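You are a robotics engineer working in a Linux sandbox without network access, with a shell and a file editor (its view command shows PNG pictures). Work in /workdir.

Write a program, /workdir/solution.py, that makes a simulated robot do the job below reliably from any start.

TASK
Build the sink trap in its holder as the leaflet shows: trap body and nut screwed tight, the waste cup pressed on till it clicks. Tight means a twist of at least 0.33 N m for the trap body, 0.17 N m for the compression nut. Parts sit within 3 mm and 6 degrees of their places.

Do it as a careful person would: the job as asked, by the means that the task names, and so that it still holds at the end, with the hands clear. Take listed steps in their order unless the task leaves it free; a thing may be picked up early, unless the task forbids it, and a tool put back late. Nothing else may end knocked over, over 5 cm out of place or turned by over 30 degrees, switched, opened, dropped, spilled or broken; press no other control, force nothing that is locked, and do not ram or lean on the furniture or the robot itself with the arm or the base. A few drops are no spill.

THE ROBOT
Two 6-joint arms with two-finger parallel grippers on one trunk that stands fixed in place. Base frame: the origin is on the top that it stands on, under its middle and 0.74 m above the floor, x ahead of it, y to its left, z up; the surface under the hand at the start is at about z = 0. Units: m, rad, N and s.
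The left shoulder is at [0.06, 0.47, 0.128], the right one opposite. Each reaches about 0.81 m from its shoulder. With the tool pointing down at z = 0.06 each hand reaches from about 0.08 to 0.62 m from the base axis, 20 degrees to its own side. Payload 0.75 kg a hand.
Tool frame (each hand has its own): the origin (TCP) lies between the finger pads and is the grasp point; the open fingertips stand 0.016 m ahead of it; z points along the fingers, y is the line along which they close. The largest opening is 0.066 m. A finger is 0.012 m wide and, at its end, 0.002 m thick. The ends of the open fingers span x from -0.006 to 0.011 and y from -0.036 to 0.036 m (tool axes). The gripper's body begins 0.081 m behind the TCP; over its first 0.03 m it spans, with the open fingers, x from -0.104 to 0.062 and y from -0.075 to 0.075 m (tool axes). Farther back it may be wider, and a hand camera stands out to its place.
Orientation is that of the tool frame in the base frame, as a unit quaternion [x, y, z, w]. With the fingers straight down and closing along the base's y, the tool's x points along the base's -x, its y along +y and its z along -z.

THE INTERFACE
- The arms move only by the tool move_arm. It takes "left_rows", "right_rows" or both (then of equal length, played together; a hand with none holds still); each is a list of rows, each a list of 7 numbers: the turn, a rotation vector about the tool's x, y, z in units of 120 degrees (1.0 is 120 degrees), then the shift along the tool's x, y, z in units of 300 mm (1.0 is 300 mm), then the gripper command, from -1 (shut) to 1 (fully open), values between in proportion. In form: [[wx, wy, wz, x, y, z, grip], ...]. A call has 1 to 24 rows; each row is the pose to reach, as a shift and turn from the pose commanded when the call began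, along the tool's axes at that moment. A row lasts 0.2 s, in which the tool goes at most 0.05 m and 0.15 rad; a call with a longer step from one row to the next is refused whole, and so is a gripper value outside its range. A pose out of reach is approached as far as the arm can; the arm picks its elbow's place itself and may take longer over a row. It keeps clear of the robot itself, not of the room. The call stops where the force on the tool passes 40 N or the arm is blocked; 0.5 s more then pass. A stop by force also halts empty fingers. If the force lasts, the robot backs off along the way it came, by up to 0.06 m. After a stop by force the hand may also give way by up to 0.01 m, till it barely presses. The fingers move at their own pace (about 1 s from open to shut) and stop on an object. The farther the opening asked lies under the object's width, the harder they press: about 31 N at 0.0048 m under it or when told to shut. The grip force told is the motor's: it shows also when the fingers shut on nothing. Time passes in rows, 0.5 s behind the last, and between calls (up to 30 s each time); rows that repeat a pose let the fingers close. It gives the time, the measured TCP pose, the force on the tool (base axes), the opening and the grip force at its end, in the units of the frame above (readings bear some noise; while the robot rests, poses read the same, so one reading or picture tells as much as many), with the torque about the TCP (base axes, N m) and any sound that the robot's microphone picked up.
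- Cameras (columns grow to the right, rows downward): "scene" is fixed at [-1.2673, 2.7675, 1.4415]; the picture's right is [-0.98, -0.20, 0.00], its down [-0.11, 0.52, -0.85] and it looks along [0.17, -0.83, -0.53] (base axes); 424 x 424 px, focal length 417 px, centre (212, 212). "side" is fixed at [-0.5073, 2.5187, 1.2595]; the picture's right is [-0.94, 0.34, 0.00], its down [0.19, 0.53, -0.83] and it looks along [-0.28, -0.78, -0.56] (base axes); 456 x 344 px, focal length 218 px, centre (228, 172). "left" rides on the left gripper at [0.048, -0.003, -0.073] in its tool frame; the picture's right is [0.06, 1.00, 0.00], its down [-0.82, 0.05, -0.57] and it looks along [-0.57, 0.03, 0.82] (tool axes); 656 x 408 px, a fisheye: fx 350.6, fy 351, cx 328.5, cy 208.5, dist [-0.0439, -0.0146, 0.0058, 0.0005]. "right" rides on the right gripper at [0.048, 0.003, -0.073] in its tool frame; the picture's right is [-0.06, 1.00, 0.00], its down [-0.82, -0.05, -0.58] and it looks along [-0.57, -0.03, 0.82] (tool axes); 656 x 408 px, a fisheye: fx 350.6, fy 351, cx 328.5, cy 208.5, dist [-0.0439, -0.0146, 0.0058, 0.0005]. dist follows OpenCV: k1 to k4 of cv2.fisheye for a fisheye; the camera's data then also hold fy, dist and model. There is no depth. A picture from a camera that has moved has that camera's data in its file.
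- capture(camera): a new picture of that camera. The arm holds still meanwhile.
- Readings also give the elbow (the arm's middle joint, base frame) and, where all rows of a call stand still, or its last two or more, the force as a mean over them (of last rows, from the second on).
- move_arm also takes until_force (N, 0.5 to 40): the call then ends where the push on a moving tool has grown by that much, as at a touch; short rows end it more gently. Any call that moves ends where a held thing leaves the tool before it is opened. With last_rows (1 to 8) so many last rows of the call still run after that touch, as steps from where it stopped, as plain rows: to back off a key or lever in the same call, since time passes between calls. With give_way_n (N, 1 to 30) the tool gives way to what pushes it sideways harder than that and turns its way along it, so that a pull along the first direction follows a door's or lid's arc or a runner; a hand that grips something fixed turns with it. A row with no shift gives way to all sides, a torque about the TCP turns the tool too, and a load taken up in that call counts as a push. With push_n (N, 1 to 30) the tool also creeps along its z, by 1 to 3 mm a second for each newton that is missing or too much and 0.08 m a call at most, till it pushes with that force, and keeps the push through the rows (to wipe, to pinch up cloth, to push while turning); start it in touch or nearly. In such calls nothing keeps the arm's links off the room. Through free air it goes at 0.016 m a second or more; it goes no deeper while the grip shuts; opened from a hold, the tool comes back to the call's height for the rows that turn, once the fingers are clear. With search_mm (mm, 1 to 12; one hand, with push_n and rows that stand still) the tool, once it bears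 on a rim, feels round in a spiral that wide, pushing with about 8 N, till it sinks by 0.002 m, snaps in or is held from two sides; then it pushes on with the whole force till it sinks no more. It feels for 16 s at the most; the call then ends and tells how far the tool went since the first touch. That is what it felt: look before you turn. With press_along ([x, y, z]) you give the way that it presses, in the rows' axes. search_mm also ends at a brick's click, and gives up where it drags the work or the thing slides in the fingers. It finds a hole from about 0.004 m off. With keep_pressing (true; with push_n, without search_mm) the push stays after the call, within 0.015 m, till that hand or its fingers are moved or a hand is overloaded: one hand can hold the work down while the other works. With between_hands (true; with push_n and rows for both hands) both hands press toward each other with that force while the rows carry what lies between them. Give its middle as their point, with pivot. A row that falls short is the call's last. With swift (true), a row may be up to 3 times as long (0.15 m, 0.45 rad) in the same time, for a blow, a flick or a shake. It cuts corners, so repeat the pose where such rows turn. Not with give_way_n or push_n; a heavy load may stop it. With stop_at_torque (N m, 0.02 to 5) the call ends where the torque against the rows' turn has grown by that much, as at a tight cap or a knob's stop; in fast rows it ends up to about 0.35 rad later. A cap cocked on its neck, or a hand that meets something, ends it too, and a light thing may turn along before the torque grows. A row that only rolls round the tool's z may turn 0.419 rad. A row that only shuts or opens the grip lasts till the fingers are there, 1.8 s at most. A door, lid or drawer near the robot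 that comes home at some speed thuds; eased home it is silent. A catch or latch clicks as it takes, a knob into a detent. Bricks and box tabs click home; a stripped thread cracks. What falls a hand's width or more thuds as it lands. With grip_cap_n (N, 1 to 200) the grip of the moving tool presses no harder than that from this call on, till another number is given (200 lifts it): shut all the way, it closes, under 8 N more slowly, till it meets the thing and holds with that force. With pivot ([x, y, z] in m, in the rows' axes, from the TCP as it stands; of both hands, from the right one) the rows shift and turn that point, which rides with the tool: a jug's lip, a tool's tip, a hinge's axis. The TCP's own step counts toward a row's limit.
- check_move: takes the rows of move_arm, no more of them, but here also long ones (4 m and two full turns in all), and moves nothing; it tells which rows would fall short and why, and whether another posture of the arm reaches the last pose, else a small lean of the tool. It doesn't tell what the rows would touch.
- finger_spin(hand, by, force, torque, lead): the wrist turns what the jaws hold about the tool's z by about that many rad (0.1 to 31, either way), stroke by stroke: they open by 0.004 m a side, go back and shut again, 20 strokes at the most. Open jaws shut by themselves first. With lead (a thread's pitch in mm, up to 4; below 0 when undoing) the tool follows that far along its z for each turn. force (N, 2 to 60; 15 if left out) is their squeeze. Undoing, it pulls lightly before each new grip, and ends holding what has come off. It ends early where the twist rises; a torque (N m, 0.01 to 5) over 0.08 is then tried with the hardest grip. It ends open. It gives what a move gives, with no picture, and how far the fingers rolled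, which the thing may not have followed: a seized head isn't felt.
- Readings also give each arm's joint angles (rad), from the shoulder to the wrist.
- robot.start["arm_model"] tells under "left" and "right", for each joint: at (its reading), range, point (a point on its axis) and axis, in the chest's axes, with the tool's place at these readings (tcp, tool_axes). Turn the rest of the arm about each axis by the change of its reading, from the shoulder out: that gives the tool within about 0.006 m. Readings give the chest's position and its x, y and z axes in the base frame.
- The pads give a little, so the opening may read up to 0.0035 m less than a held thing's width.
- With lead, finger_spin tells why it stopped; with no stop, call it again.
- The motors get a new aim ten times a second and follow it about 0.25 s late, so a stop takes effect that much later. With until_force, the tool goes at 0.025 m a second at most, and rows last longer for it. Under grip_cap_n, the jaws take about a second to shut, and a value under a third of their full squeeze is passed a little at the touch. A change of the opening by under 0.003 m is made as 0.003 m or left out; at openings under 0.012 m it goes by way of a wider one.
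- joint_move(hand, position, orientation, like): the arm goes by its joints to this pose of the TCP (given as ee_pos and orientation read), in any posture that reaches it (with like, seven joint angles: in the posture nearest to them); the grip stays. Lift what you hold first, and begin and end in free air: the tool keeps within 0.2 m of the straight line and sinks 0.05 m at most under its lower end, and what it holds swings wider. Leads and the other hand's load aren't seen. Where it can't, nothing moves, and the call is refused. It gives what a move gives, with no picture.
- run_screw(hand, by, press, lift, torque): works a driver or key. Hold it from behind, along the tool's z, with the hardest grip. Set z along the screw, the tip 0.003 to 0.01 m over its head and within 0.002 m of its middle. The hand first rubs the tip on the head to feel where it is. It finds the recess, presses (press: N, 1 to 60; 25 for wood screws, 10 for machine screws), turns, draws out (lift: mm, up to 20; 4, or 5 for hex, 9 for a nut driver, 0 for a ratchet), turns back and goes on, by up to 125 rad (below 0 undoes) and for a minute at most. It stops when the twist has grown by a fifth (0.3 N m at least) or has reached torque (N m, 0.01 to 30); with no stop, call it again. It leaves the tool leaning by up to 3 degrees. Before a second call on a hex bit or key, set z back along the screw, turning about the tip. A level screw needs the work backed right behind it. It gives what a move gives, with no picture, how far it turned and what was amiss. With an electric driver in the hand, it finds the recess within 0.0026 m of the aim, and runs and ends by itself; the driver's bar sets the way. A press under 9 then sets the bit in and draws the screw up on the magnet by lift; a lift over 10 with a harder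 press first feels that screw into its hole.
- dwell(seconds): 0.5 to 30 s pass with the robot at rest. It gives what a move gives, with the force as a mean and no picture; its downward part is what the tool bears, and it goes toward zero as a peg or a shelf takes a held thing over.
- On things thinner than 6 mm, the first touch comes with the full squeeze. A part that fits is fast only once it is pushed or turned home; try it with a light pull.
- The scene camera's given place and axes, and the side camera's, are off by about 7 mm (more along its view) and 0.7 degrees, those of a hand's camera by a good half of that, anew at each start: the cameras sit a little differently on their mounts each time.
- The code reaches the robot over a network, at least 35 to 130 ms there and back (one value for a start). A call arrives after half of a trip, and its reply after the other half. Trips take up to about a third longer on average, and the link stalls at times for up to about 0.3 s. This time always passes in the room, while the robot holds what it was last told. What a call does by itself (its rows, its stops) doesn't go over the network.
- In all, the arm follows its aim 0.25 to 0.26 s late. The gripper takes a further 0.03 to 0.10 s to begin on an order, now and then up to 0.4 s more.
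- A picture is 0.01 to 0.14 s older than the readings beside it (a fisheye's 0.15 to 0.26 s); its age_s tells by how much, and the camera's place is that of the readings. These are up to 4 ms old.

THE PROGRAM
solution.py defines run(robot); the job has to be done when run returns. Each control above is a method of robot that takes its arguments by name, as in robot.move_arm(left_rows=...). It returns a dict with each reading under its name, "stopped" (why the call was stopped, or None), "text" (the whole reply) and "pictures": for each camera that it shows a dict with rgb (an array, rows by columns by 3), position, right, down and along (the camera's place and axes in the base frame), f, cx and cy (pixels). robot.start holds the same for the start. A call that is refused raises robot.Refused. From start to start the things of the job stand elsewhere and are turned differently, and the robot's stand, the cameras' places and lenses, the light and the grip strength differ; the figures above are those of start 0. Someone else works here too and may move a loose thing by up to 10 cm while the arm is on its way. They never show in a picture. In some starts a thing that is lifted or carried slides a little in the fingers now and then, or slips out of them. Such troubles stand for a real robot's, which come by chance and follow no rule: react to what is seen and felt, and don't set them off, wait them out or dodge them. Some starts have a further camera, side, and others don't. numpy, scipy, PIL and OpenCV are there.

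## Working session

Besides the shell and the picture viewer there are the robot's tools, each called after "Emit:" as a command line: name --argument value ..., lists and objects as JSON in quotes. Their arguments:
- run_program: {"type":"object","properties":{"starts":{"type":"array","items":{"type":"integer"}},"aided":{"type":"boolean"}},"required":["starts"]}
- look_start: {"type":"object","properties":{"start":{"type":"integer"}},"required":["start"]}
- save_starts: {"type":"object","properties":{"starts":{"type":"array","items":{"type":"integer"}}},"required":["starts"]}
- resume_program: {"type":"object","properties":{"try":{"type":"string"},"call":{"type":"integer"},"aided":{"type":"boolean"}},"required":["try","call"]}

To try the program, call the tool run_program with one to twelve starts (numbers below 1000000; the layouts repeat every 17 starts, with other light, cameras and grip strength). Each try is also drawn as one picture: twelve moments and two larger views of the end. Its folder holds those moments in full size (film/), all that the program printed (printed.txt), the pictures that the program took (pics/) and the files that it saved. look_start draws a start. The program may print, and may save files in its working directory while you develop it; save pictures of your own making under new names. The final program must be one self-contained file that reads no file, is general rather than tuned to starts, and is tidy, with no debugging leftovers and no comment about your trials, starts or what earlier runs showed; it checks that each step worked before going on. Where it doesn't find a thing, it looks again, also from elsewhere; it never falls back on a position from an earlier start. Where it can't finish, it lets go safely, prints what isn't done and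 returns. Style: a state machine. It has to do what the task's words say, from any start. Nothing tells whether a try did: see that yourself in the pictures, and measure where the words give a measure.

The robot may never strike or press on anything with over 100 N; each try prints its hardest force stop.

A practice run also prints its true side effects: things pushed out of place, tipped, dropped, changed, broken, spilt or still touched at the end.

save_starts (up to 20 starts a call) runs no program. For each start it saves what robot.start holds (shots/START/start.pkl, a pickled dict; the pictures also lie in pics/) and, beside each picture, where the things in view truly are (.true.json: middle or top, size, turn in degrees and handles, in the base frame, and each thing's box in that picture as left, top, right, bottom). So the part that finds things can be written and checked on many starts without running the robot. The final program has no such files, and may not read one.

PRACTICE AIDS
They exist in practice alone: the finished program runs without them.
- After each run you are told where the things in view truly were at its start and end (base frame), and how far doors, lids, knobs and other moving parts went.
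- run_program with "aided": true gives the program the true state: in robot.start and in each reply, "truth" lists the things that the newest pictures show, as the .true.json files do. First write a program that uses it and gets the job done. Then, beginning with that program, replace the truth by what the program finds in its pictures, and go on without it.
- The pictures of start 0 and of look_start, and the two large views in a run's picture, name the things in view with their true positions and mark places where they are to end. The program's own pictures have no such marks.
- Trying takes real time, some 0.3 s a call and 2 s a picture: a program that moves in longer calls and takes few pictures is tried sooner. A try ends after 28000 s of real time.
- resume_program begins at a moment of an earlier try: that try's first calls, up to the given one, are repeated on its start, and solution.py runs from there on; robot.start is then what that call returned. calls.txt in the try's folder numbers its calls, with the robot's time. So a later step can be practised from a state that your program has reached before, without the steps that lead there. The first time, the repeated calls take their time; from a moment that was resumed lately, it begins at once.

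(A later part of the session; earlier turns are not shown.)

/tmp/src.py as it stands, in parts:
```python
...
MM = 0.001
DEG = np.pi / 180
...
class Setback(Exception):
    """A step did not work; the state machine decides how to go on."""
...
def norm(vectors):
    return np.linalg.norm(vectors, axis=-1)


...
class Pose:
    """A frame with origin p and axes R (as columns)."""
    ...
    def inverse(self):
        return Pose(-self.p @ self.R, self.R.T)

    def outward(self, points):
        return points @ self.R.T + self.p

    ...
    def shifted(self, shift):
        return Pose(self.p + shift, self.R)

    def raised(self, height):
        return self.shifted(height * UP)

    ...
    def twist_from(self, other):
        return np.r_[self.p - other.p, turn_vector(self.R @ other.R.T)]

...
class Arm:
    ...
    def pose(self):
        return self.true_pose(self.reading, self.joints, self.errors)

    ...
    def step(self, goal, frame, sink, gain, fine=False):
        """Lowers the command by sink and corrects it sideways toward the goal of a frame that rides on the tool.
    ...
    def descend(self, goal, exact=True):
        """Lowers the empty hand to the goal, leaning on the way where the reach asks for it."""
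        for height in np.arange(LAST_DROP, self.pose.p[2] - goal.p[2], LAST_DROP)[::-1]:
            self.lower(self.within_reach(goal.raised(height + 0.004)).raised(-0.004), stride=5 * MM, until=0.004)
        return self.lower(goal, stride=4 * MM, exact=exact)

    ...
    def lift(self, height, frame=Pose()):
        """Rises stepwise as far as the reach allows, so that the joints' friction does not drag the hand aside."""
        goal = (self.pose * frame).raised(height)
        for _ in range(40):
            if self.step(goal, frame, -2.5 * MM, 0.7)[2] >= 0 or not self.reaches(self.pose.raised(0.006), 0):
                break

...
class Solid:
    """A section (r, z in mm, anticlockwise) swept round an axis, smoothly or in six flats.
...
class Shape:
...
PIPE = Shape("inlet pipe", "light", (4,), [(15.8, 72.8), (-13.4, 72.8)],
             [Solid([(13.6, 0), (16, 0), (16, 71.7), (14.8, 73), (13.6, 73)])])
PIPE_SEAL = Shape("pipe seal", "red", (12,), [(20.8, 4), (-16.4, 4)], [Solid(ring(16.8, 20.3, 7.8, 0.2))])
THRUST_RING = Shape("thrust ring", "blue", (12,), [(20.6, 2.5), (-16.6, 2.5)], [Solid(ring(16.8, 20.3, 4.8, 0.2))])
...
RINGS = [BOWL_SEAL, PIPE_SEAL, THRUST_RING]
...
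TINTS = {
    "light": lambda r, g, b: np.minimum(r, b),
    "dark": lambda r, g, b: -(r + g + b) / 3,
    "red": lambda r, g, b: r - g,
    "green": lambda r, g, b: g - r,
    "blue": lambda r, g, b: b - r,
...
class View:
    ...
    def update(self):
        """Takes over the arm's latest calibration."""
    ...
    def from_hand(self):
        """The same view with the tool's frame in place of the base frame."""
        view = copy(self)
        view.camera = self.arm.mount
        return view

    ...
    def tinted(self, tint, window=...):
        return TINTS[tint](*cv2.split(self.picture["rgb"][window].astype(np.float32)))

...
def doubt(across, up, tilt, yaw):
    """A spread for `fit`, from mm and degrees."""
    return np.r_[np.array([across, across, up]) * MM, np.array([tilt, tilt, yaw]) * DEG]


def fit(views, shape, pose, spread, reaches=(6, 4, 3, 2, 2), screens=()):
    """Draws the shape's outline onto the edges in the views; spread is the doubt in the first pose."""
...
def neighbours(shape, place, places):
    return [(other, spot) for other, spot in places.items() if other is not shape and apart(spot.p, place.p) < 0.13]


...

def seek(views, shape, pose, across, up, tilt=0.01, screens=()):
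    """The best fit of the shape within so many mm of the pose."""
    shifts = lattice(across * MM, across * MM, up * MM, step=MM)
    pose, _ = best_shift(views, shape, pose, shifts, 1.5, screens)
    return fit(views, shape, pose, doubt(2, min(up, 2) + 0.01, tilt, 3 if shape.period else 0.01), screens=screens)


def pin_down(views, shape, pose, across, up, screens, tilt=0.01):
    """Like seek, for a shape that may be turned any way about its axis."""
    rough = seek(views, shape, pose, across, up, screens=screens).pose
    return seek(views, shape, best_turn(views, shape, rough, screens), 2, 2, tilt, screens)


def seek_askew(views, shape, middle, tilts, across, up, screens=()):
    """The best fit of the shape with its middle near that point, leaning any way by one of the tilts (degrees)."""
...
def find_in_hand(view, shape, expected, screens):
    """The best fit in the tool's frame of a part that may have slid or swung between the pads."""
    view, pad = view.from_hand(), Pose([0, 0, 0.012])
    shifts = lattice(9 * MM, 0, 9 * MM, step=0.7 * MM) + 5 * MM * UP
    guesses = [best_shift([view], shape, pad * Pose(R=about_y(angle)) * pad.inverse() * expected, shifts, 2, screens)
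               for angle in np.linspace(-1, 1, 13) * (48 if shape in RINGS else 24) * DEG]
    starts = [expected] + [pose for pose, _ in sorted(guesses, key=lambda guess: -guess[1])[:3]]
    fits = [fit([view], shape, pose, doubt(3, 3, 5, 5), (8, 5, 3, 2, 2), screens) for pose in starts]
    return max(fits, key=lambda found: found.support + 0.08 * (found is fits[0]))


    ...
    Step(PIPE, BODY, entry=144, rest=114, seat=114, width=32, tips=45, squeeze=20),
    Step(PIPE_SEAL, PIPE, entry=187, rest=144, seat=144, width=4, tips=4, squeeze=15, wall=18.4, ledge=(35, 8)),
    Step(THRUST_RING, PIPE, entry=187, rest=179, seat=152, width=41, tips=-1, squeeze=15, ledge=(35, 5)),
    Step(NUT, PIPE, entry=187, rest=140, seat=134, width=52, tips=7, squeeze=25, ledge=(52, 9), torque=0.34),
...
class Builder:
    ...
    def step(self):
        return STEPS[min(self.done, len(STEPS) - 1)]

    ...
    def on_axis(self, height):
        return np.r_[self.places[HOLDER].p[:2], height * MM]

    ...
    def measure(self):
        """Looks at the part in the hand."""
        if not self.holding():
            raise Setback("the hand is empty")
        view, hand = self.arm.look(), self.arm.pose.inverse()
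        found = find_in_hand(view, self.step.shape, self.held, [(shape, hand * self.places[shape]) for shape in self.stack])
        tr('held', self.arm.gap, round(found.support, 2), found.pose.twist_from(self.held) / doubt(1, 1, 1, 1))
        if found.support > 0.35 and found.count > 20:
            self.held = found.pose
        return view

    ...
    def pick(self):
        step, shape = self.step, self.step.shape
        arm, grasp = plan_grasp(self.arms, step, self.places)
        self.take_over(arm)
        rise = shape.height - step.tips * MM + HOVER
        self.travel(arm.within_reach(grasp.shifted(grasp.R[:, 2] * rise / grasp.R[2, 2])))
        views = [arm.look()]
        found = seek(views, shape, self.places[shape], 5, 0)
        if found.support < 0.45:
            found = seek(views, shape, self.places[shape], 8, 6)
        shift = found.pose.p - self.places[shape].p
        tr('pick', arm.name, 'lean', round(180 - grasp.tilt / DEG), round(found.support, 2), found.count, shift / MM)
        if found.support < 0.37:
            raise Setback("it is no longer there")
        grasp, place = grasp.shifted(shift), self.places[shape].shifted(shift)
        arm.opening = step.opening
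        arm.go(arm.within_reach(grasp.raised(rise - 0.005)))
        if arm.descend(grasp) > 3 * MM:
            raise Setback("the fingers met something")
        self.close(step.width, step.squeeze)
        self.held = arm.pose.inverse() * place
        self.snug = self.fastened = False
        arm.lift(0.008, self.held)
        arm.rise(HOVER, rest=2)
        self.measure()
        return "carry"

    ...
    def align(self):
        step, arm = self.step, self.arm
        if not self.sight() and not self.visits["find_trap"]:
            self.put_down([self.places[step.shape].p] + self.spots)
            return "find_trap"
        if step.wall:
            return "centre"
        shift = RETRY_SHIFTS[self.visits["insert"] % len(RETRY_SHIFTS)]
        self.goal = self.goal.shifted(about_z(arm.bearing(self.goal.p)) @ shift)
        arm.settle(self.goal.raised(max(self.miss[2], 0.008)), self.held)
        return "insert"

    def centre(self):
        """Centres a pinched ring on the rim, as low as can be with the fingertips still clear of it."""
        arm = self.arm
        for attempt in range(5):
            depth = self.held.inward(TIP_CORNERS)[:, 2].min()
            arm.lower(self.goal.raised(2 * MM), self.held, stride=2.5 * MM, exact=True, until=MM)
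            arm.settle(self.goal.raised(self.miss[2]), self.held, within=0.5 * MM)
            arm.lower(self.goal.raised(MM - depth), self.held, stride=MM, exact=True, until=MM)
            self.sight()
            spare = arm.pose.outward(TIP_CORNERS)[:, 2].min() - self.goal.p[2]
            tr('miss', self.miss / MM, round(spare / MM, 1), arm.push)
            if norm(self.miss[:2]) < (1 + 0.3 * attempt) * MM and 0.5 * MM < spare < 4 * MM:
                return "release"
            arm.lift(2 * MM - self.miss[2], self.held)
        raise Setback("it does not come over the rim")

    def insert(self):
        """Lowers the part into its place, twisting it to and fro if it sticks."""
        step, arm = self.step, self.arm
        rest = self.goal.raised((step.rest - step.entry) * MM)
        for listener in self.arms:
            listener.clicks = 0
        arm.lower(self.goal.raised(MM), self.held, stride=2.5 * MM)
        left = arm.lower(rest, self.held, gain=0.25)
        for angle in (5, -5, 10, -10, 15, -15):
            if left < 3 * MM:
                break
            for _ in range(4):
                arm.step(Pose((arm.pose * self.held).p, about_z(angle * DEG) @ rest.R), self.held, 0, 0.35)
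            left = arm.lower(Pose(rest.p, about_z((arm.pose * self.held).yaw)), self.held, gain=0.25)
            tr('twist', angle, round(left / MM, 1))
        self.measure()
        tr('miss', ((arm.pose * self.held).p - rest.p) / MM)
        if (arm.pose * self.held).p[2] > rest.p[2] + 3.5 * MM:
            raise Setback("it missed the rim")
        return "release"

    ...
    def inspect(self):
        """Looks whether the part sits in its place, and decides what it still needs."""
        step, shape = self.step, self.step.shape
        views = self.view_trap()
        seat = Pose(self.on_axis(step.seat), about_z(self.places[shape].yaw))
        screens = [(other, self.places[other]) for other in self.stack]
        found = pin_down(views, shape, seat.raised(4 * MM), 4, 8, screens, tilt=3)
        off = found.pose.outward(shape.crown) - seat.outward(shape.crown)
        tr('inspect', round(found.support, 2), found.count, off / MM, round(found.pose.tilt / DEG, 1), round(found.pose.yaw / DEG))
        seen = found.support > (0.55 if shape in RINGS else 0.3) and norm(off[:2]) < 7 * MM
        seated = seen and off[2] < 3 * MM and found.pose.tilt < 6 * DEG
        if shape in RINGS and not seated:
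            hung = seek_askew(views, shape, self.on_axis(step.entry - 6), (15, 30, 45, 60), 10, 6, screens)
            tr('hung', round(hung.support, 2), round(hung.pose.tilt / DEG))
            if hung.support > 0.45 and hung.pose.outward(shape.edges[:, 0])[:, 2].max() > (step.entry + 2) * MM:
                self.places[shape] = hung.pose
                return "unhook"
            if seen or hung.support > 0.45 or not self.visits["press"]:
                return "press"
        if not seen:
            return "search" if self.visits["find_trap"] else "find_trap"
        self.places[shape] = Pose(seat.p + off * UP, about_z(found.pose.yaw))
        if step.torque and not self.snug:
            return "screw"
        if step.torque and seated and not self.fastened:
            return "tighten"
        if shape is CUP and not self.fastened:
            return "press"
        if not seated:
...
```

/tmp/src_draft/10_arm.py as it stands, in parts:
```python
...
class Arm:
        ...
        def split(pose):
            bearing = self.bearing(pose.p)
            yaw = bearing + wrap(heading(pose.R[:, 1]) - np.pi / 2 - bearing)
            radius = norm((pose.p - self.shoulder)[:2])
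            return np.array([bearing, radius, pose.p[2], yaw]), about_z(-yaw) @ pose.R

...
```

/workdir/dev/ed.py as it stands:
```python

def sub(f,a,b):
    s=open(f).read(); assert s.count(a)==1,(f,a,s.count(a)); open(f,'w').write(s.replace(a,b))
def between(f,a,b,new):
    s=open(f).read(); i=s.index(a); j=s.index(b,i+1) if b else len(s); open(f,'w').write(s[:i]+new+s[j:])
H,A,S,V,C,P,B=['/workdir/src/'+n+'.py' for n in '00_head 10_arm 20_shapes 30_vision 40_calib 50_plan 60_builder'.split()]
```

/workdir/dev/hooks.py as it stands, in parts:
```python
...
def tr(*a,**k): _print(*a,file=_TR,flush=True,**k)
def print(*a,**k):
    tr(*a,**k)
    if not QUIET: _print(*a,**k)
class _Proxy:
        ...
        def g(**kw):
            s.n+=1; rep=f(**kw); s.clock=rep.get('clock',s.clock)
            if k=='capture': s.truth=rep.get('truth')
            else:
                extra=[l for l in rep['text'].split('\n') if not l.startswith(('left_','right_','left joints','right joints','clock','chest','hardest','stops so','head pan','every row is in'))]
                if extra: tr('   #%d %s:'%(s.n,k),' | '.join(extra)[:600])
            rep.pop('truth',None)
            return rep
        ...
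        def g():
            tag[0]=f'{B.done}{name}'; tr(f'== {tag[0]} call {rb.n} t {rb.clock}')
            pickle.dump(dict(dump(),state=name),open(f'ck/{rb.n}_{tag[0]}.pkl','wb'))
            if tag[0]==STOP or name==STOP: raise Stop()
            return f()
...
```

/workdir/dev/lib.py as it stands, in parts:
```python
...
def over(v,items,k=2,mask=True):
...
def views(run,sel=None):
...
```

View /tmp/a.png

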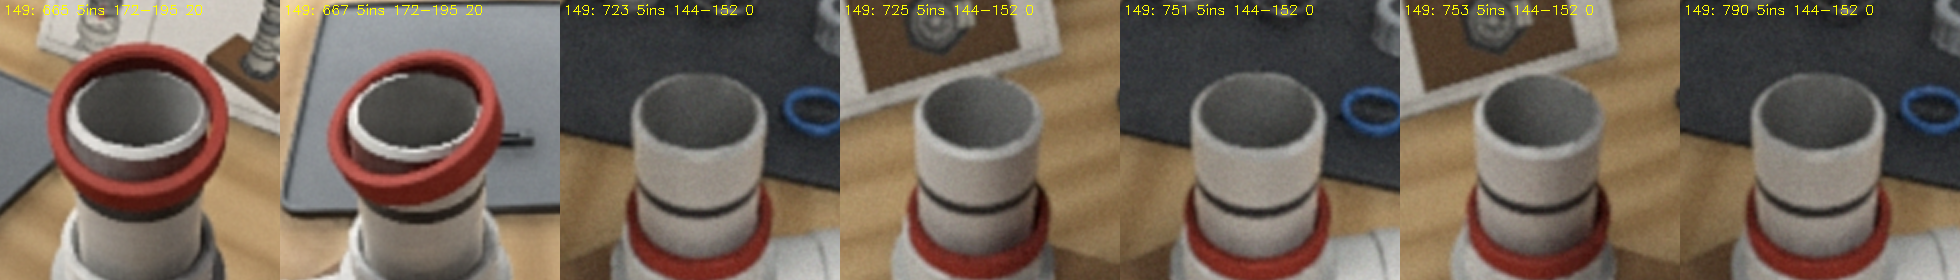

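```bash
cd /workdir; awk '/== 6pick/{f=1} /== 6inspect/{exit} f' runs/044_start138/trace.txt | cut -c1-130 | tail -36; cd dev; python3 - <<'P'
from lib import *
ims=[]
for v in views('044_start138',lambda d:d['tag'] in('6pick','6align','6insert') and d['n']<720)[1:]:
    B=v.B; im=over(v,[(THRUST_RING,B.arm.pose*B.held),(PIPE,B.places[PIPE])],k=2,mask=False); ims.append(im[230:680,430:880])
cv2.imwrite('/tmp/a.png',np.hstack(ims)[...,::-1])
P
```

```text
      s 689 [ 1.4  0.2 -0.4] [-6.8  4.3 -0. ] [6.3 9.7 4.7]
      s 690 [ 0.7 -0.5  2. ] [-7.   4.4 -0.1] [-3.9 -6.9 -4.4]
      s 691 [1.4 0.2 3.6] [-6.7  4.1 -0.1] [-2.4 -6.1 -1. ]
      s 692 [0.8 0.8 1.9] [-6.7  4.2 -0.1] [4.1 5.  3.3]
      s 693 [ 0.5  0.2 -1.5] [-7.1  4.4 -0. ] [6.  8.  4.3]
== 6insert call 693 t 873.2
      s 694 [-0.9 -2.  -3.5] [-5.1  3.  -0.2] [ 9.1 14.3  2.6]
      s 695 [-1.  -2.1  5. ] [-4.   2.4 -0.3] [ 8.9 13.7  3.5]
      s 696 [-0.5 -1.8  4.8] [-3.4  1.9 -0.2] [ 8.9 13.   6. ]
      s 697 [-0.6 -1.2  4.7] [-2.5  1.7 -0.3] [ 7.  11.9  5.2]
      s 698 [-0.1 -0.8  4.6] [-1.9  1.1  0.1] [ 7.8 10.9  5.4]
      s 699 [ 0.4 -0.5  4.4] [-1.3  0.6  0.1] [ 6.5 10.7  6.7]
      s 700 [ 0.2 -0.9  4.1] [-1.1  0.6 -0. ] [ 6.1 10.8  7.2]
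      s 701 [ 0.9 -0.2  3.1] [-0.7  0.2 -0.1] [6.2 9.1 8.4]
      s 702 [ 0.9 -0.5  2.2] [-0.6  0.2 -0.3] [5.8 8.5 8.4]
      s 703 [ 1.  -0.3  1.8] [-0.5  0.1 -0.2] [5.2 8.8 8.3]
      s 704 [1.  0.7 1.7] [-0.2 -0.   0. ] [6.4 7.8 9.3]
   view 705 [('t pipe', [0.412, 0.074], [0.114, 0.187], 1, -76.0), ('t ring', [0.409, 0.068], [0.174, 0.196], 19, -47.0)]
held 0.0386 0.54 [  2.67   0.03  -3.43  -1.   -20.48   0.55]
miss [-1.34 -2.84  2.64]
== 6release call 705 t 882.4
   #706 move_arm: heard: thud
      s 707 [ -1.5  -0.9 -21.3] [-0.4  0.2 -0.1] [-4.9 -8.9 -4. ]
      s 708 [ -0.7   0.1 -27.4] [-0.7  0.6 -0. ] [-7.2 -9.5 -3.4]
      s 709 [ -0.4   0.9 -23.3] [-0.5  0.4  0. ] [ 0.2 -1.3 -1. ]
      s 710 [  0.3   1.7 -24.3] [-0.2  0.2 -0.1] [ 7.2 11.9  1.8]
      s 711 [  0.    1.3 -25.1] [-0.3  0.3 -0. ] [ 8.1 13.3  0.7]
      s 712 [ -0.    0.4 -23.1] [-0.3  0.2  0.1] [ 5.6  8.7 -0.6]
      s 713 [  0.3  -0.5 -20.3] [-0.1  0.2 -0.1] [5.  9.4 0.5]
      s 714 [  0.7  -1.1 -18. ] [-0.1 -0.  -0. ] [ 5.3  7.6 -1.2]
      s 715 [  1.   -1.1 -15.1] [ 0.1 -0.2 -0.1] [-2.2 -3.3 -1.9]
      s 716 [ 0.6 -0.6 -9.1] [ 0.1 -0.2  0. ] [-5.  -8.  -4.2]
      s 717 [ 0.1 -0.6 -7.3] [-0.  -0.3  0.1] [-4.3 -6.5 -2.6]
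      s 718 [ 0.3 -0.3 -2.7] [ 0.4 -0.3 -0. ] [ -5.8 -10.3  -3.6]
      s 719 [-0.9 -0.5 -2.1] [ 0.   0.  -0.1] [-5.1 -9.  -4. ]
      s 720 [-1.  -0.4  3.7] [ 0.1 -0.2 -0.1] [ -6.9 -11.1  -3.3]
```

View /tmp/a.png

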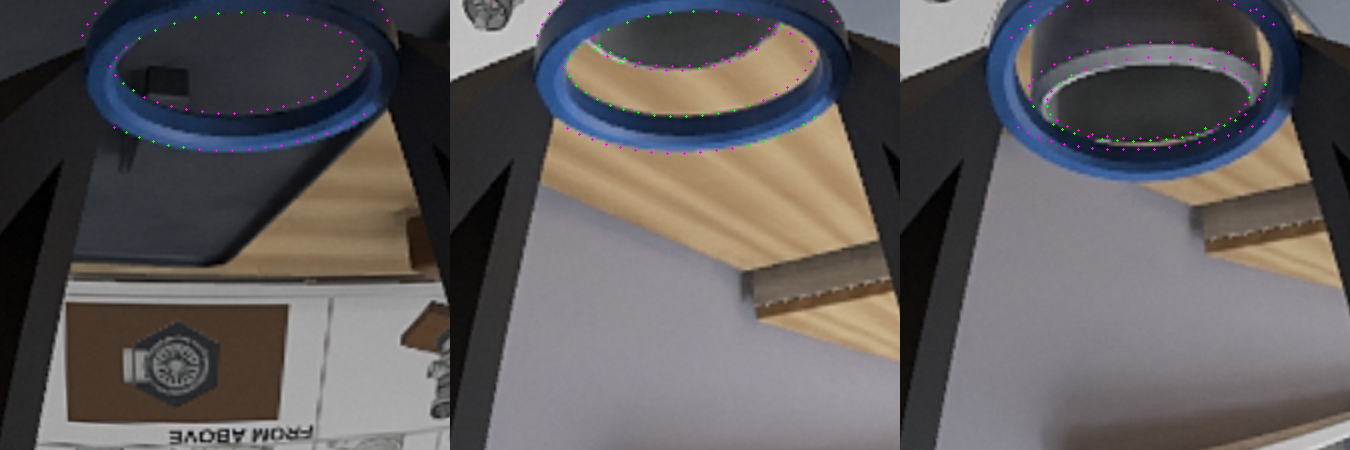

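```bash
cd /workdir/dev; cat > h5.py <<'P'
from lib import *
import sys,collections
R=collections.defaultdict(list)
for run in sys.argv[1:]:
  for path in sorted(glob.glob(f'/workdir/runs/{run}*')):
    for v in views(path.split('/')[-1],lambda d:d['tag'] in('1insert','6insert','7insert')):
        B=v.B; hand=B.arm.pose.inverse(); scr=[(s, hand * B.places[s]) for s in B.stack]; sh=B.step.shape
        l=fit([v.from_hand()], sh, B.held, doubt(3, 3, 5, 5), (8, 5, 3, 2, 2), scr); g=find_in_hand(v,sh,B.held,scr)
        d=lambda f:'%d/%d(%.0f,%.0f)'%(f.support*100,f.count,norm(f.pose.twist_from(B.held)[:3])/MM,norm(f.pose.twist_from(B.held)[3:])/DEG)
        R[v.tag].append(d(l)+('>'+d(g) if g.count!=l.count else ''))
for k,r in R.items(): print(k,*r)
P
python3 h5.py 039 043 044
```

```text
1insert 37/19(1,1) 28/24(5,2)>39/18(12,6) 38/18(1,1)>48/13(12,1) 35/16(2,2) 30/23(6,1)>47/18(12,4) 19/23(3,2)>43/15(14,7) 17/24(3,1)>37/16(12,8) 28/20(5,2)>42/16(14,9) 23/18(1,0)>42/14(13,4) 17/23(3,1)>40/14(14,5) 27/24(5,3)>52/16(15,7) 25/25(5,1) 26/23(5,3)>44/16(13,7) 34/20(3,2)>43/17(14,7) 26/19(3,2) 33/18(3,2)>43/16(11,4) 34/16(3,3) 27/24(4,2)>40/18(11,6) 31/20(4,2) 26/17(2,2)>37/16(13,8) 25/18(2,1)>38/16(8,2) 21/23(3,1)>46/17(13,6) 32/14(1,1)>47/16(14,5) 22/22(3,1)
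6insert 49/58(0,1)>65/25(10,13) 71/60(0,1) 69/59(0,1) 63/55(0,0) 76/56(0,1) 72/62(0,1) 68/59(0,1) 55/44(2,1) 67/61(0,1) 68/58(1,1) 73/58(0,0) 66/57(1,1) 69/60(0,1) 65/60(1,1) 42/58(1,1)>55/24(10,14) 71/58(0,1) 51/52(1,1) 6/47(2,5)>53/70(4,21) 40/53(1,2)>62/23(11,14) 73/56(0,0) 54/57(0,1) 72/56(0,6)
7insert 65/63(0,1) 64/65(0,0) 56/67(0,0) 61/64(0,2) 48/63(1,0) 47/63(1,1) 60/64(0,1) 60/60(0,0) 32/58(0,2)>67/61(3,2) 51/64(0,1) 54/63(0,2) 54/67(0,0) 54/64(0,2) 67/67(0,0) 65/67(0,1) 62/62(0,0) 56/67(0,0) 61/61(0,1)
```

```bash
cd /workdir/dev; cat > e1.py <<'P'
from ed import *
sub(V,'key=lambda found: found.support + 0.08 * (found is fits[0]))','key=lambda found: found.support * min(found.count / 45, 1) + 0.08 * (found is fits[0]))')
sub(B,'found.support > 0.35 and found.count > 20','found.support > 0.35 and found.count > 35')
sub(V,'across, up, screens, tilt=0.01):','across, up, screens):')
sub(V,'2, 2, tilt, screens)','2, 2, screens)')
sub(V,'def seek(views, shape, pose, across, up, tilt=0.01, screens=()):','def seek(views, shape, pose, across, up, screens=()):')
sub(V,'min(up, 2) + 0.01, tilt, 3 if','min(up, 2) + 0.01, 0.01, 3 if')
sub(V,'across, up, screens=screens).pose','across, up, screens).pose')
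between(B,'''        found = pin_down(views, shape, seat.raised''','''        if not seen:
''','''        found = pin_down(views, shape, seat.raised(4 * MM), 4, 8, screens)
        off = found.pose.p - seat.p
        tr('inspect', round(found.support, 2), found.count, off / MM, round(found.pose.yaw / DEG))
        seen = found.support > (0.38 if shape in RINGS else 0.3) and norm(off[:2]) < 5 * MM
        seated = seen and off[2] < 3 * MM
        if shape in RINGS:
            hung = seek_askew(views, shape, self.on_axis(step.entry - 6), (15, 30, 45, 60), 10, 6, screens)
            tr('hung', round(hung.support, 2), round(hung.pose.tilt / DEG)) if hung.support > .35 else 0
            top = hung.pose.outward(shape.edges[:, 0])[:, 2].max()
            hangs = hung.support > max(found.support, 0.45) and top > seat.p[2] + shape.height + 5 * MM
            if hangs and top > (step.entry + 2) * MM:
                self.places[shape] = hung.pose
                return "unhook"
            if hangs or (seen and not seated):
                return "press"
''')
sub(P,'ledge=(35, 8)','ledge=(36.5, 8)'); sub(P,'ledge=(35, 5)','ledge=(36.5, 5)')
sub(B,'''        if arm.descend(grasp) > 3 * MM:''','''        if arm.descend(grasp) > 5 * MM:''')
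sub(B,'''        if step.wall:
            return "centre"
''','''        if (arm.pose * self.held).tilt > 4 * DEG and self.visits["carry"] < 4:
            return "carry"
        if step.shape in RINGS:
            return "centre"
''')
sub(B,'''                return "release"
            arm.lift(2''','''                return "release" if self.step.wall else "insert"
            arm.lift(2''')
sub(B,'Centres a pinched ring','Centres a ring')
between(B,'''        tr('miss', ((arm.pose''','''            raise Setback("it missed''','''        part = arm.pose * self.held
        tr('miss', (part.p - rest.p) / MM, round(part.tilt / DEG))
        if part.p[2] > rest.p[2] + 3.5 * MM or part.tilt > 10 * DEG:
''')
P
python3 e1.py; cat > h6.py <<'P'
from lib import *
import sys,collections
R=collections.defaultdict(list)
for run in sys.argv[1:]:
  for path in sorted(glob.glob(f'/workdir/runs/{run}*')):
    V=views(path.split('/')[-1],['2inspect','5inspect','6inspect'])
    for vs in zip(V[::2],V[1::2]):
        B=vs[0].B; B.look_at=lambda *a:vs; t=vs[0].T.get(B.step.shape.name); z=t and round(t['foot_top_z'][1]*1000-B.step.seat-B.step.shape.height*1000)
        R[vs[0].tag].append('%s%s'%(B.inspect()[0],z))
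for k,r in R.items(): print(k,*r)
P
python3 h6.py 039 044
```

```text
Traceback (most recent call last):
  File "/workdir/dev/h6.py", line 9, in <module>
    R[vs[0].tag].append('%s%s'%(B.inspect()[0],z))
                                ~~~~~~~~~^^
  File "src", line 1459, in inspect
  File "src", line 1166, in view_trap
NameError: name 'tr' is not defined. Did you mean: 'str'?
```

```bash
cd /workdir/dev; echo 'def tr(*a,**k): pass' >> lib.py; python3 h6.py 039 044
```

```text
2inspect l1 u19 l1 u20 l1 l1 l1 u18 p14 l1 l1 l1 l1 l1 l1 p18 l1 u18 l1 l1 l1 u18 p16 l1
5inspect u41 l0 l0 p39 l0 l0 u42 p38 l0 l0 l0 l0 u42 l0 p36 l0 u41 p39 l0 l0 l0 l0 l0 u39 p38 l0 u43 l0 l0 l0 l0
6inspect l0 l0 l0 l0 l0 l0 l0 l0 l0 f-152 f-152 s-152 l0 l0 l0 l0
```

```bash
cd /workdir; ls runs/044_start138/ck | grep _6 | sort -n | head -16 | tr '\n' ' '; ./mk.py from=044_start138:682_6align stop=7locate
```

```text
654_6locate.pkl 663_6pick.pkl 680_6carry.pkl 682_6align.pkl 693_6insert.pkl 705_6release.pkl 721_6inspect.pkl 725_6press.pkl 770_6inspect.pkl 774_6find_trap.pkl 778_6recover.pkl 781_6inspect.pkl 785_6search.pkl 798_6locate.pkl 807_6pick.pkl 821_6recover.pkl resume /workdir/runs/044_start138/ck/682_6align.pkl
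```

Emit:
resume_program --try "044_start138" --call 682 --aided true

```text
start 138: the program ran to its end; ended at 1152 s after 241 calls; force stops 0; side effects: none; picture: runs/045_start138/film.png
truly, at the start (base frame, m): trap holder middle [0.412, 0.072, 0.02], turned 140.0 degrees; trap bowl middle [0.43, 0.395, 0.035], turned -90.0 degrees; sediment catcher middle [0.43, 0.275, 0.034], turned -90.0 degrees; bowl seal middle [0.345, 0.275, 0.015], turned -90.0 degrees; inlet pipe middle [0.453, -0.15, 0.041], turned -96.0 degrees; pipe seal middle [0.368, -0.141, 0.016], turned -96.0 degrees; thrust ring middle [0.289, -0.132, 0.015], turned -96.0 degrees; strainer basket middle [0.364, -0.251, 0.02], turned -96.0 degrees; trap body middle [0.326, 0.405, 0.038], turned -131.0 degrees; compression nut middle [0.26, -0.261, 0.018], turned 118.0 degrees; waste cup middle [0.441, -0.259, 0.024], turned -96.0 degrees; black parts tray middle [0.366, -0.206, 0.008], turned -96.0 degrees; grey parts tray middle [0.355, 0.335, 0.008], turned -90.0 degrees; sink trap leaflet middle [0.649, 0.003, 0.133], turned -91.0 degrees
truly, at the end (base frame, m): trap holder middle [0.412, 0.072, 0.02], turned 140.0 degrees; trap bowl middle [0.524, 0.152, 0.029], turned 12.0 degrees; bowl seal middle [0.528, 0.135, 0.029], turned 11.0 degrees; inlet pipe middle [0.542, 0.057, 0.027], turned 7.0 degrees; pipe seal middle [0.543, 0.05, 0.027], turned 41.0 degrees; thrust ring middle [0.409, 0.071, 0.028], turned 156.0 degrees; strainer basket middle [0.364, -0.25, 0.02], turned -96.0 degrees; trap body middle [0.528, 0.098, 0.035], turned -168.0 degrees; compression nut middle [0.261, -0.261, 0.018], turned 118.0 degrees; waste cup middle [0.442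, -0.258, 0.024], turned -96.0 degrees; grey parts tray middle [0.355, 0.335, 0.008], turned -90.0 degrees; black parts tray middle [0.367, -0.205, 0.008], turned -96.0 degrees; yellow t-shirt middle [0.448, -0.525, 0.036], its own corners (two of the hem, then the upper outer ends) [[0.413, -0.469, 0.006], [0.427, -0.509, 0.006], [0.398, -0.604, 0.009], [0.541, -0.488, 0.005]], the middle of its top edge [0.494, -0.605, 0.013], 25% lying open; washing basket middle [0.46, -0.518, 0.038], turned -180.0 degrees
END 6give_up 923
```

```bash
cd /workdir; ./c.sh 045
```

```text
##### 045_start138
[6] ALI682 held .0386 .61 [-3.3 .2 3.2 .1 5.6 -.1] target .54 68 [-0 -.1 -.1] CAR683 ALI685 h.6 target .42 66 [.1 -0 0] CEN686 h.59 target .56 57 [0 -0 -0] miss [1.4 .3 1] .9 3.5 h.6 target .56 57 [.1 -.2 -.2] miss [.4 .9 1.9] 1.7 3.2 INS709 held .0386 .54 [2.7 .1 -3.9 -.9 -21.2 .5] miss [-2.4 -3.8 1.7] 22 thrust ring, insert: it missed the rim REC729 h.55 CAR745 REG745 putdown [447.6 -148.8 4] LOC766 locate .56 182 [.1 -1.4 -.2 0 -0 -0] 58 PIC770 pick right lean 35 .58 91 [.2 .5 -0] h.47 CAR791 ALI793 h.48 target .12 65 [1.7 -3 -1.8] putdown [447.6 -150.2 3.7] FIN812 trap .76 [.9 -1.7 -.3] -.21971905015133086 LOC817 axis .17 172 [-8.1 -0 -.8] 0 locate .57 183 [.4 -3.1 -.4 0 -0 0] 148 PIC826 pick right lean 35 .62 90 [.4 .7 0] held .0386 .48 [-2 -.7 1.5 -.9 -1 1] CAR849 ALI851 held .0386 .59 [-2.9 .1 2.6 -0 5.9 0] target .13 66 [2.2 0 1.5] CEN852 h.51 target .23 57 [1.1 -1.4 -.9] miss [.1 .3 -2] .3 3.4 h.59 target .22 59 [1.4 -.9 -0] miss [-.6 .8 -.2] 2.3 1.9 INS877 h.46 miss [-.6 -.3 -.7] 10 REL879 INS887 axis .22 173 [6.8 -4.5 1.7] 0 inspect .15 42 [1.8 3.8 -2.9] -135 SEA891 search None search None GIV919 Not done: thrust ring, compression nut, waste cup, strainer basket
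```

```bash
cd /workdir/dev; cat > h7.py <<'P'
from lib import *
ims=[];tn=[]
for v in views('044_start138',lambda d:d['tag'] in('6pick','6align') and d['n']<720)[1:]+views('045',['6centre'])[1:2]:
    B=v.B; hand=B.arm.pose.inverse(); scr=[(s, hand * B.places[s]) for s in B.stack]; sh=B.step.shape
    l=fit([v.from_hand()], sh, B.held, doubt(3, 3, 5, 5), (8, 5, 3, 2, 2), scr); g=find_in_hand(v,sh,B.held,scr)
    for f in l,g: print(round(f.support,2),f.count,(f.pose.p/MM).round(1),(f.pose.twist_from(B.held)/doubt(1,1,1,1)).round(1))
    print('   est',((B.arm.pose*g.pose).p/MM).round(1),round((B.arm.pose*g.pose).tilt/DEG),(B.places[PIPE].p/MM).round(1),[(t['centre'][:2],t['foot_top_z'],t['tilt']) for n,t in v.T.items() if n in('thrust ring','inlet pipe')])
    im=over(v,[(THRUST_RING,B.arm.pose*g.pose)],k=3,mask=False); ims.append(im[270:620,720:1280])
    t=cv2.resize(v.tinted('blue'),None,fx=3,fy=3)[270:620,720:1280]; tn.append(np.dstack([np.clip(128+1.3*t,0,255)]*3))
cv2.imwrite('/tmp/a.png',np.vstack([np.hstack(ims),np.hstack(tn)])[...,::-1])
P
python3 h7.py
```

```text
0.46 75 [ 5.7 -0.  16.5] [-0.7  0.6  1.2 -0.3 -1.5  0.2]
0.46 75 [ 5.7 -0.  16.5] [-0.7  0.6  1.2 -0.3 -1.5  0.2]
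   est [ 284.  -131.1   34.9] 1 [407.3  74.  113.2] [([0.412, 0.073], [0.114, 0.187], 0), ([0.287, -0.133], [0.036, 0.041], 0)]
0.52 75 [ 5.9  0.1 16.5] [ 0.2  0.1 -0.1  0.   0.1 -0. ]
0.61 71 [ 2.4  0.2 19.7] [-3.3  0.3  3.2  0.2  5.7 -0.1]
   est [409.3  79.6 191.8] 7 [407.3  74.  113.2] [([0.412, 0.073], [0.114, 0.187], 0), ([0.411, 0.074], [0.193, 0.2], 3)]
0.6 71 [ 1.8  0.1 20.8] [ 0. -0. -0. -0.  0.  0.]
0.6 71 [ 1.8  0.1 20.8] [ 0. -0. -0. -0.  0.  0.]
   est [407.8  74.7 188.8] 2 [407.3  74.  113.2] [([0.412, 0.073], [0.114, 0.187], 0), ([0.409, 0.068], [0.19, 0.197], 2)][ WARN:0@1.631] global loadsave.cpp:1063 imwrite_ Unsupported depth image for selected encoder is fallbacked to CV_8U.
```

View /tmp/a.png

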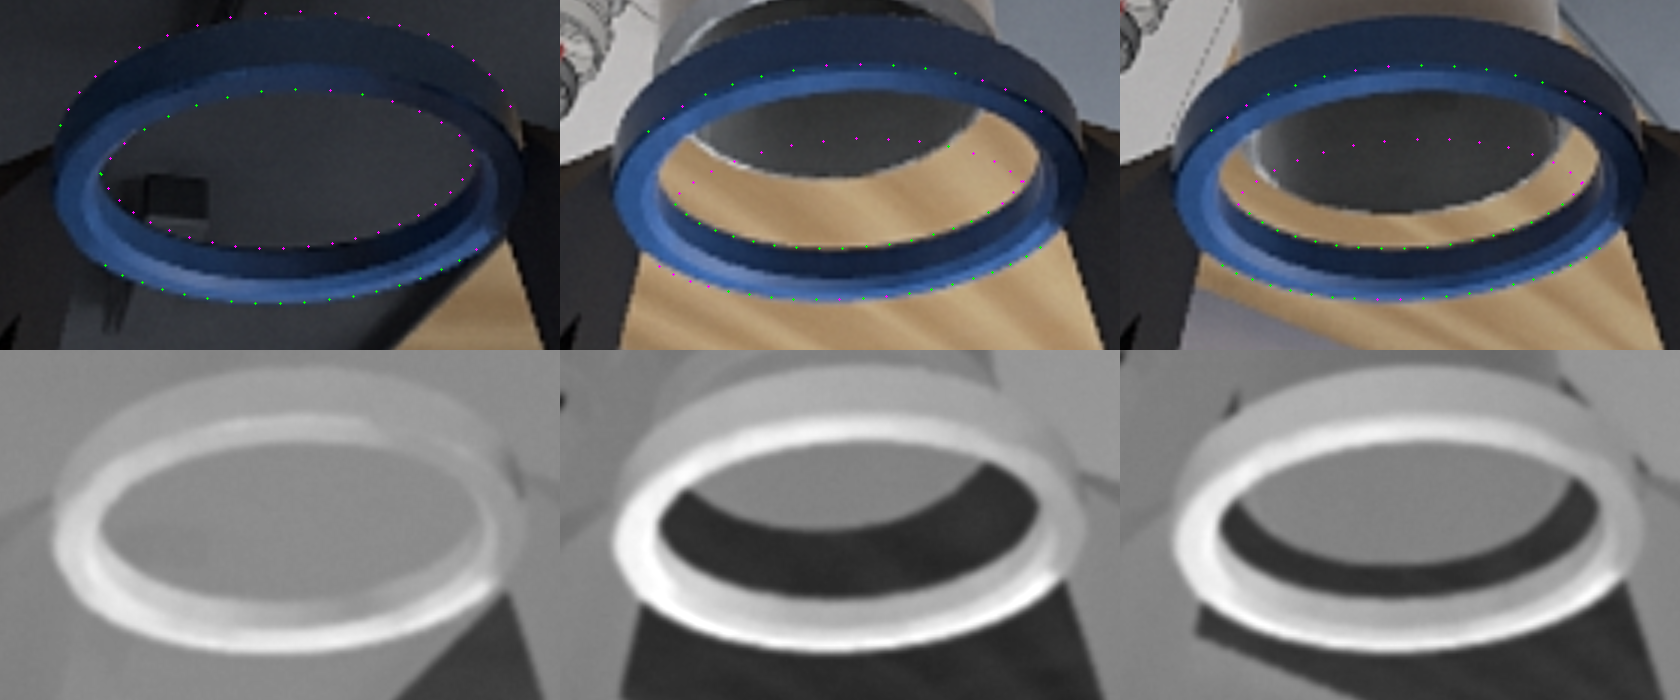

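```bash
cd /workdir/dev; cat > h8.py <<'P'
from lib import *
import sys,collections
OLD=dict(TINTS)
def mk(k,c):
    ex=lambda a,b:k*(a-b)/(a+b+c)
    return dict(OLD,red=lambda r,g,b:ex(r,g),green=lambda r,g,b:ex(g,r),blue=lambda r,g,b:ex(b,r))
R=collections.defaultdict(list); alts=[OLD,mk(200,30),mk(300,60)]
for run in sys.argv[1:]:
  for path in sorted(glob.glob(f'/workdir/runs/{run}*')):
    V=views(path.split('/')[-1],lambda d:d['tag'][0] in '156' and d['tag'][1:] in('pick','align','locate','inspect','insert'))
    for i,v in enumerate(V):
        B=v.B; sh=B.step.shape; row=[]
        for a in alts:
            TINTS.update(a)
            if B.held:
                hand=B.arm.pose.inverse(); scr=[(s, hand * B.places[s]) for s in B.stack]
                f=fit([v.from_hand()], sh, B.held, doubt(3, 3, 5, 5), (8, 5, 3, 2, 2), scr); row+=[f.support,0]
            else:
                if v.tag[1:]=='inspect' and (sh.name not in v.T or v.T[sh.name]['tilt']>4 or v.T[sh.name]['foot_top_z'][0]<.03): break
                p=B.places[sh] if v.tag[1:]!='inspect' else Pose(B.on_axis(B.step.seat)); scr=neighbours(sh,p,B.places)
                row+=[seek([v],sh,p,4,0,scr).support,seek([v],sh,p.shifted([0,.025,0.0]),4,0,scr).support]
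        else: R[v.tag+('H' if B.held else '')].append(row)
for k,r in sorted(R.items()):
    r=np.array(r)*100; print(k,len(r),' | '.join('min %d med %d false %d'%(r[:,2*j].min(),np.median(r[:,2*j]),r[:,2*j+1].max()) for j in range(len(alts))))
P
python3 h8.py 039 043 044
```

```text
1alignH 24 min 65 med 77 false 0 | min 42 med 56 false 0 | min 48 med 61 false 0
1insertH 24 min 17 med 27 false 0 | min 34 med 46 false 0 | min 35 med 48 false 0
1inspect 48 min 29 med 45 false 18 | min 35 med 50 false 17 | min 39 med 53 false 19
1locate 50 min 0 med 58 false 6 | min 0 med 54 false 7 | min 0 med 59 false 8
1pick 24 min 48 med 60 false 6 | min 47 med 57 false 5 | min 50 med 61 false 7
1pickH 24 min 58 med 79 false 0 | min 58 med 80 false 0 | min 61 med 84 false 0
5alignH 23 min 62 med 76 false 0 | min 64 med 73 false 0 | min 65 med 74 false 0
5inspect 56 min 41 med 55 false 55 | min 39 med 57 false 35 | min 40 med 57 false 46
5locate 46 min 63 med 72 false 9 | min 52 med 66 false 10 | min 55 med 70 false 9
5pick 23 min 57 med 69 false 4 | min 52 med 66 false 6 | min 54 med 70 false 6
5pickH 23 min 57 med 79 false 0 | min 68 med 78 false 0 | min 68 med 80 false 0
6alignH 22 min 42 med 54 false 0 | min 37 med 46 false 0 | min 38 med 48 false 0
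6insertH 22 min 6 med 67 false 0 | min 6 med 63 false 0 | min 6 med 64 false 0
6inspect 42 min 61 med 65 false 25 | min 54 med 65 false 17 | min 56 med 67 false 21
6locate 82 min 0 med 56 false 8 | min 0 med 53 false 9 | min 0 med 57 false 9
6pick 43 min 46 med 65 false 8 | min 49 med 66 false 9 | min 49 med 69 false 8
6pickH 22 min 46 med 59 false 0 | min 57 med 63 false 0 | min 60 med 66 false 0
```

```bash
cd /workdir/dev; cat > h9.py <<'P'
from lib import *
import sys
OLD=dict(TINTS); ex=lambda a,b:300*(a-b)/(a+b+60)
NEW=dict(OLD,red=lambda r,g,b:ex(r,g),green=lambda r,g,b:ex(g,r),blue=lambda r,g,b:ex(b,r))
for k,sh,x0 in (('6',THRUST_RING,[16.8,20.3,4.8,.2,.3]),('5',PIPE_SEAL,[16.8,20.3,7.8,.2,.3])):
  V=[v for r in('039_start10','039_start11','044_start14') for v in views(r,[k+'align']) if v.B.held][:12]
  for name,T in(('old',OLD),('new',NEW)):
    TINTS.update(T)
    def score(x):
        i,o,t,b,c=x; s=Shape('x',sh.tint,(12,),sh.marks,[Solid([(i,b),(o,b),(o,t),(i+c,t),(i,t-c)])])
        return np.mean([fit([v.from_hand()], s, v.B.held, doubt(3, 3, 5, 5), (4, 2, 2)).support for v in V])
    x=np.array(x0); best=first=score(x)
    for d in(.4,.4,.2,.2,.1):
        for j in range(5):
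            for sg in(1,-1):
                y=x.copy(); y[j]+=sg*d*(2 if j==4 else 1)
                if y[4]<=.05: continue
                s=score(y)
                if s>best: best,x=s,y; break
    print(sh.name,name,x.round(2),round(first,2),round(best,2))
P
python3 h9.py
```

```text
thrust ring old [16.6 19.9  4.1  0.2  0.1] 0.56 0.73
thrust ring new [16.7 19.9  4.4  0.7  0.1] 0.48 0.73
pipe seal old [17.1 20.4  7.7  0.1  0.1] 0.78 0.83
pipe seal new [17.3 20.7  7.7  0.2  0.1] 0.76 0.81
```

```bash
cd /workdir/dev; cat > h9.py <<'P'
from lib import *
import sys
OLD=dict(TINTS); ex=lambda a,b:300*(a-b)/(a+b+60)
NEW=dict(OLD,red=lambda r,g,b:ex(r,g),green=lambda r,g,b:ex(g,r),blue=lambda r,g,b:ex(b,r))
for k,sh,h,o in (('6',THRUST_RING,5,20.5),('5',PIPE_SEAL,8,20.5)):
 for tag in 'align','inspect','locate':
  V=[v for r in('039_start10','039_start11','044_start14') for v in views(r,[k+tag]) if tag!='inspect' or v.T.get(sh.name,{}).get('tilt',9)<3][::1 if tag=='align' else 2][:10]
  for name,T in(('old',OLD),('new',NEW)):
    TINTS.update(T)
    def fits(s):
        if tag=='align': return [(fit([v.from_hand()], s, v.B.held, doubt(3, 3, 5, 5), (4, 2, 2)),v.B.held) for v in V]
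        P=[v.B.places[sh] if tag=='locate' else Pose(v.B.on_axis(v.B.step.seat)) for v in V]
        return [(fit([v], s, p, doubt(3, 1, .01, .01), (6,4, 2, 2),neighbours(sh,p,v.B.places) if tag=='inspect' else ()),p) for v,p in zip(V,P)]
    def mk(x):
        i,c,d=x; return Shape('x',sh.tint,(12,),sh.marks,[Solid([(i,d),(i+d,0),(o-c,0),(o,c),(o,h-c),(o-c,h),(i+d,h),(i,h-d)])])
    score=lambda s:np.mean([f.support for f,_ in fits(s)])
    x=np.array([16.5,.8,.8]); best=score(mk(x))
    for d in(.3,.3,.15):
        for j in range(3):
            for sg in(1,-1):
                y=x.copy(); y[j]+=sg*d
                s=score(mk(y))
                if s>best: best,x=s,y; break
    print(sh.name,tag,name,x.round(2),round(score(sh),2),round(best,2),(np.median([f.pose.p-p.p for f,p in fits(mk(x))],axis=0)/MM).round(1))
P
python3 h9.py
```

```text
thrust ring align old [16.8  0.8  0.8] 0.53 0.73 [ 0.4  0.  -0.7]
thrust ring align new [16.8   1.25  0.8 ] 0.46 0.72 [ 0.6  0.1 -1.5]
thrust ring inspect old [17.25  0.2   0.65] 0.7 0.79 [-0.3  0.2 -0.9]
thrust ring inspect new [16.95  0.05  0.65] 0.73 0.71 [-0.   0.3 -1. ]
thrust ring locate old [16.95  0.2   0.65] 0.6 0.64 [ 0.6  0.5 -1.2]
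thrust ring locate new [16.05  0.5   1.25] 0.66 0.71 [-0.4  0.   0.4]
pipe seal align old [16.95  0.35  0.65] 0.77 0.83 [-0.2  0.   0.8]
pipe seal align new [16.8   0.5   0.95] 0.76 0.79 [-0.2  0.1  0.7]
pipe seal inspect old [16.95  0.95  0.95] 0.59 0.72 [-0.4  0.  -0.4]
pipe seal inspect new [16.95  0.95  0.95] 0.66 0.71 [-0.  -0.3 -1. ]
pipe seal locate old [16.8  0.2  0.8] 0.77 0.85 [ 0.7  0.3 -1.2]
pipe seal locate new [16.2   0.2   1.25] 0.76 0.79 [ 0.4  0.3 -0.6]
```

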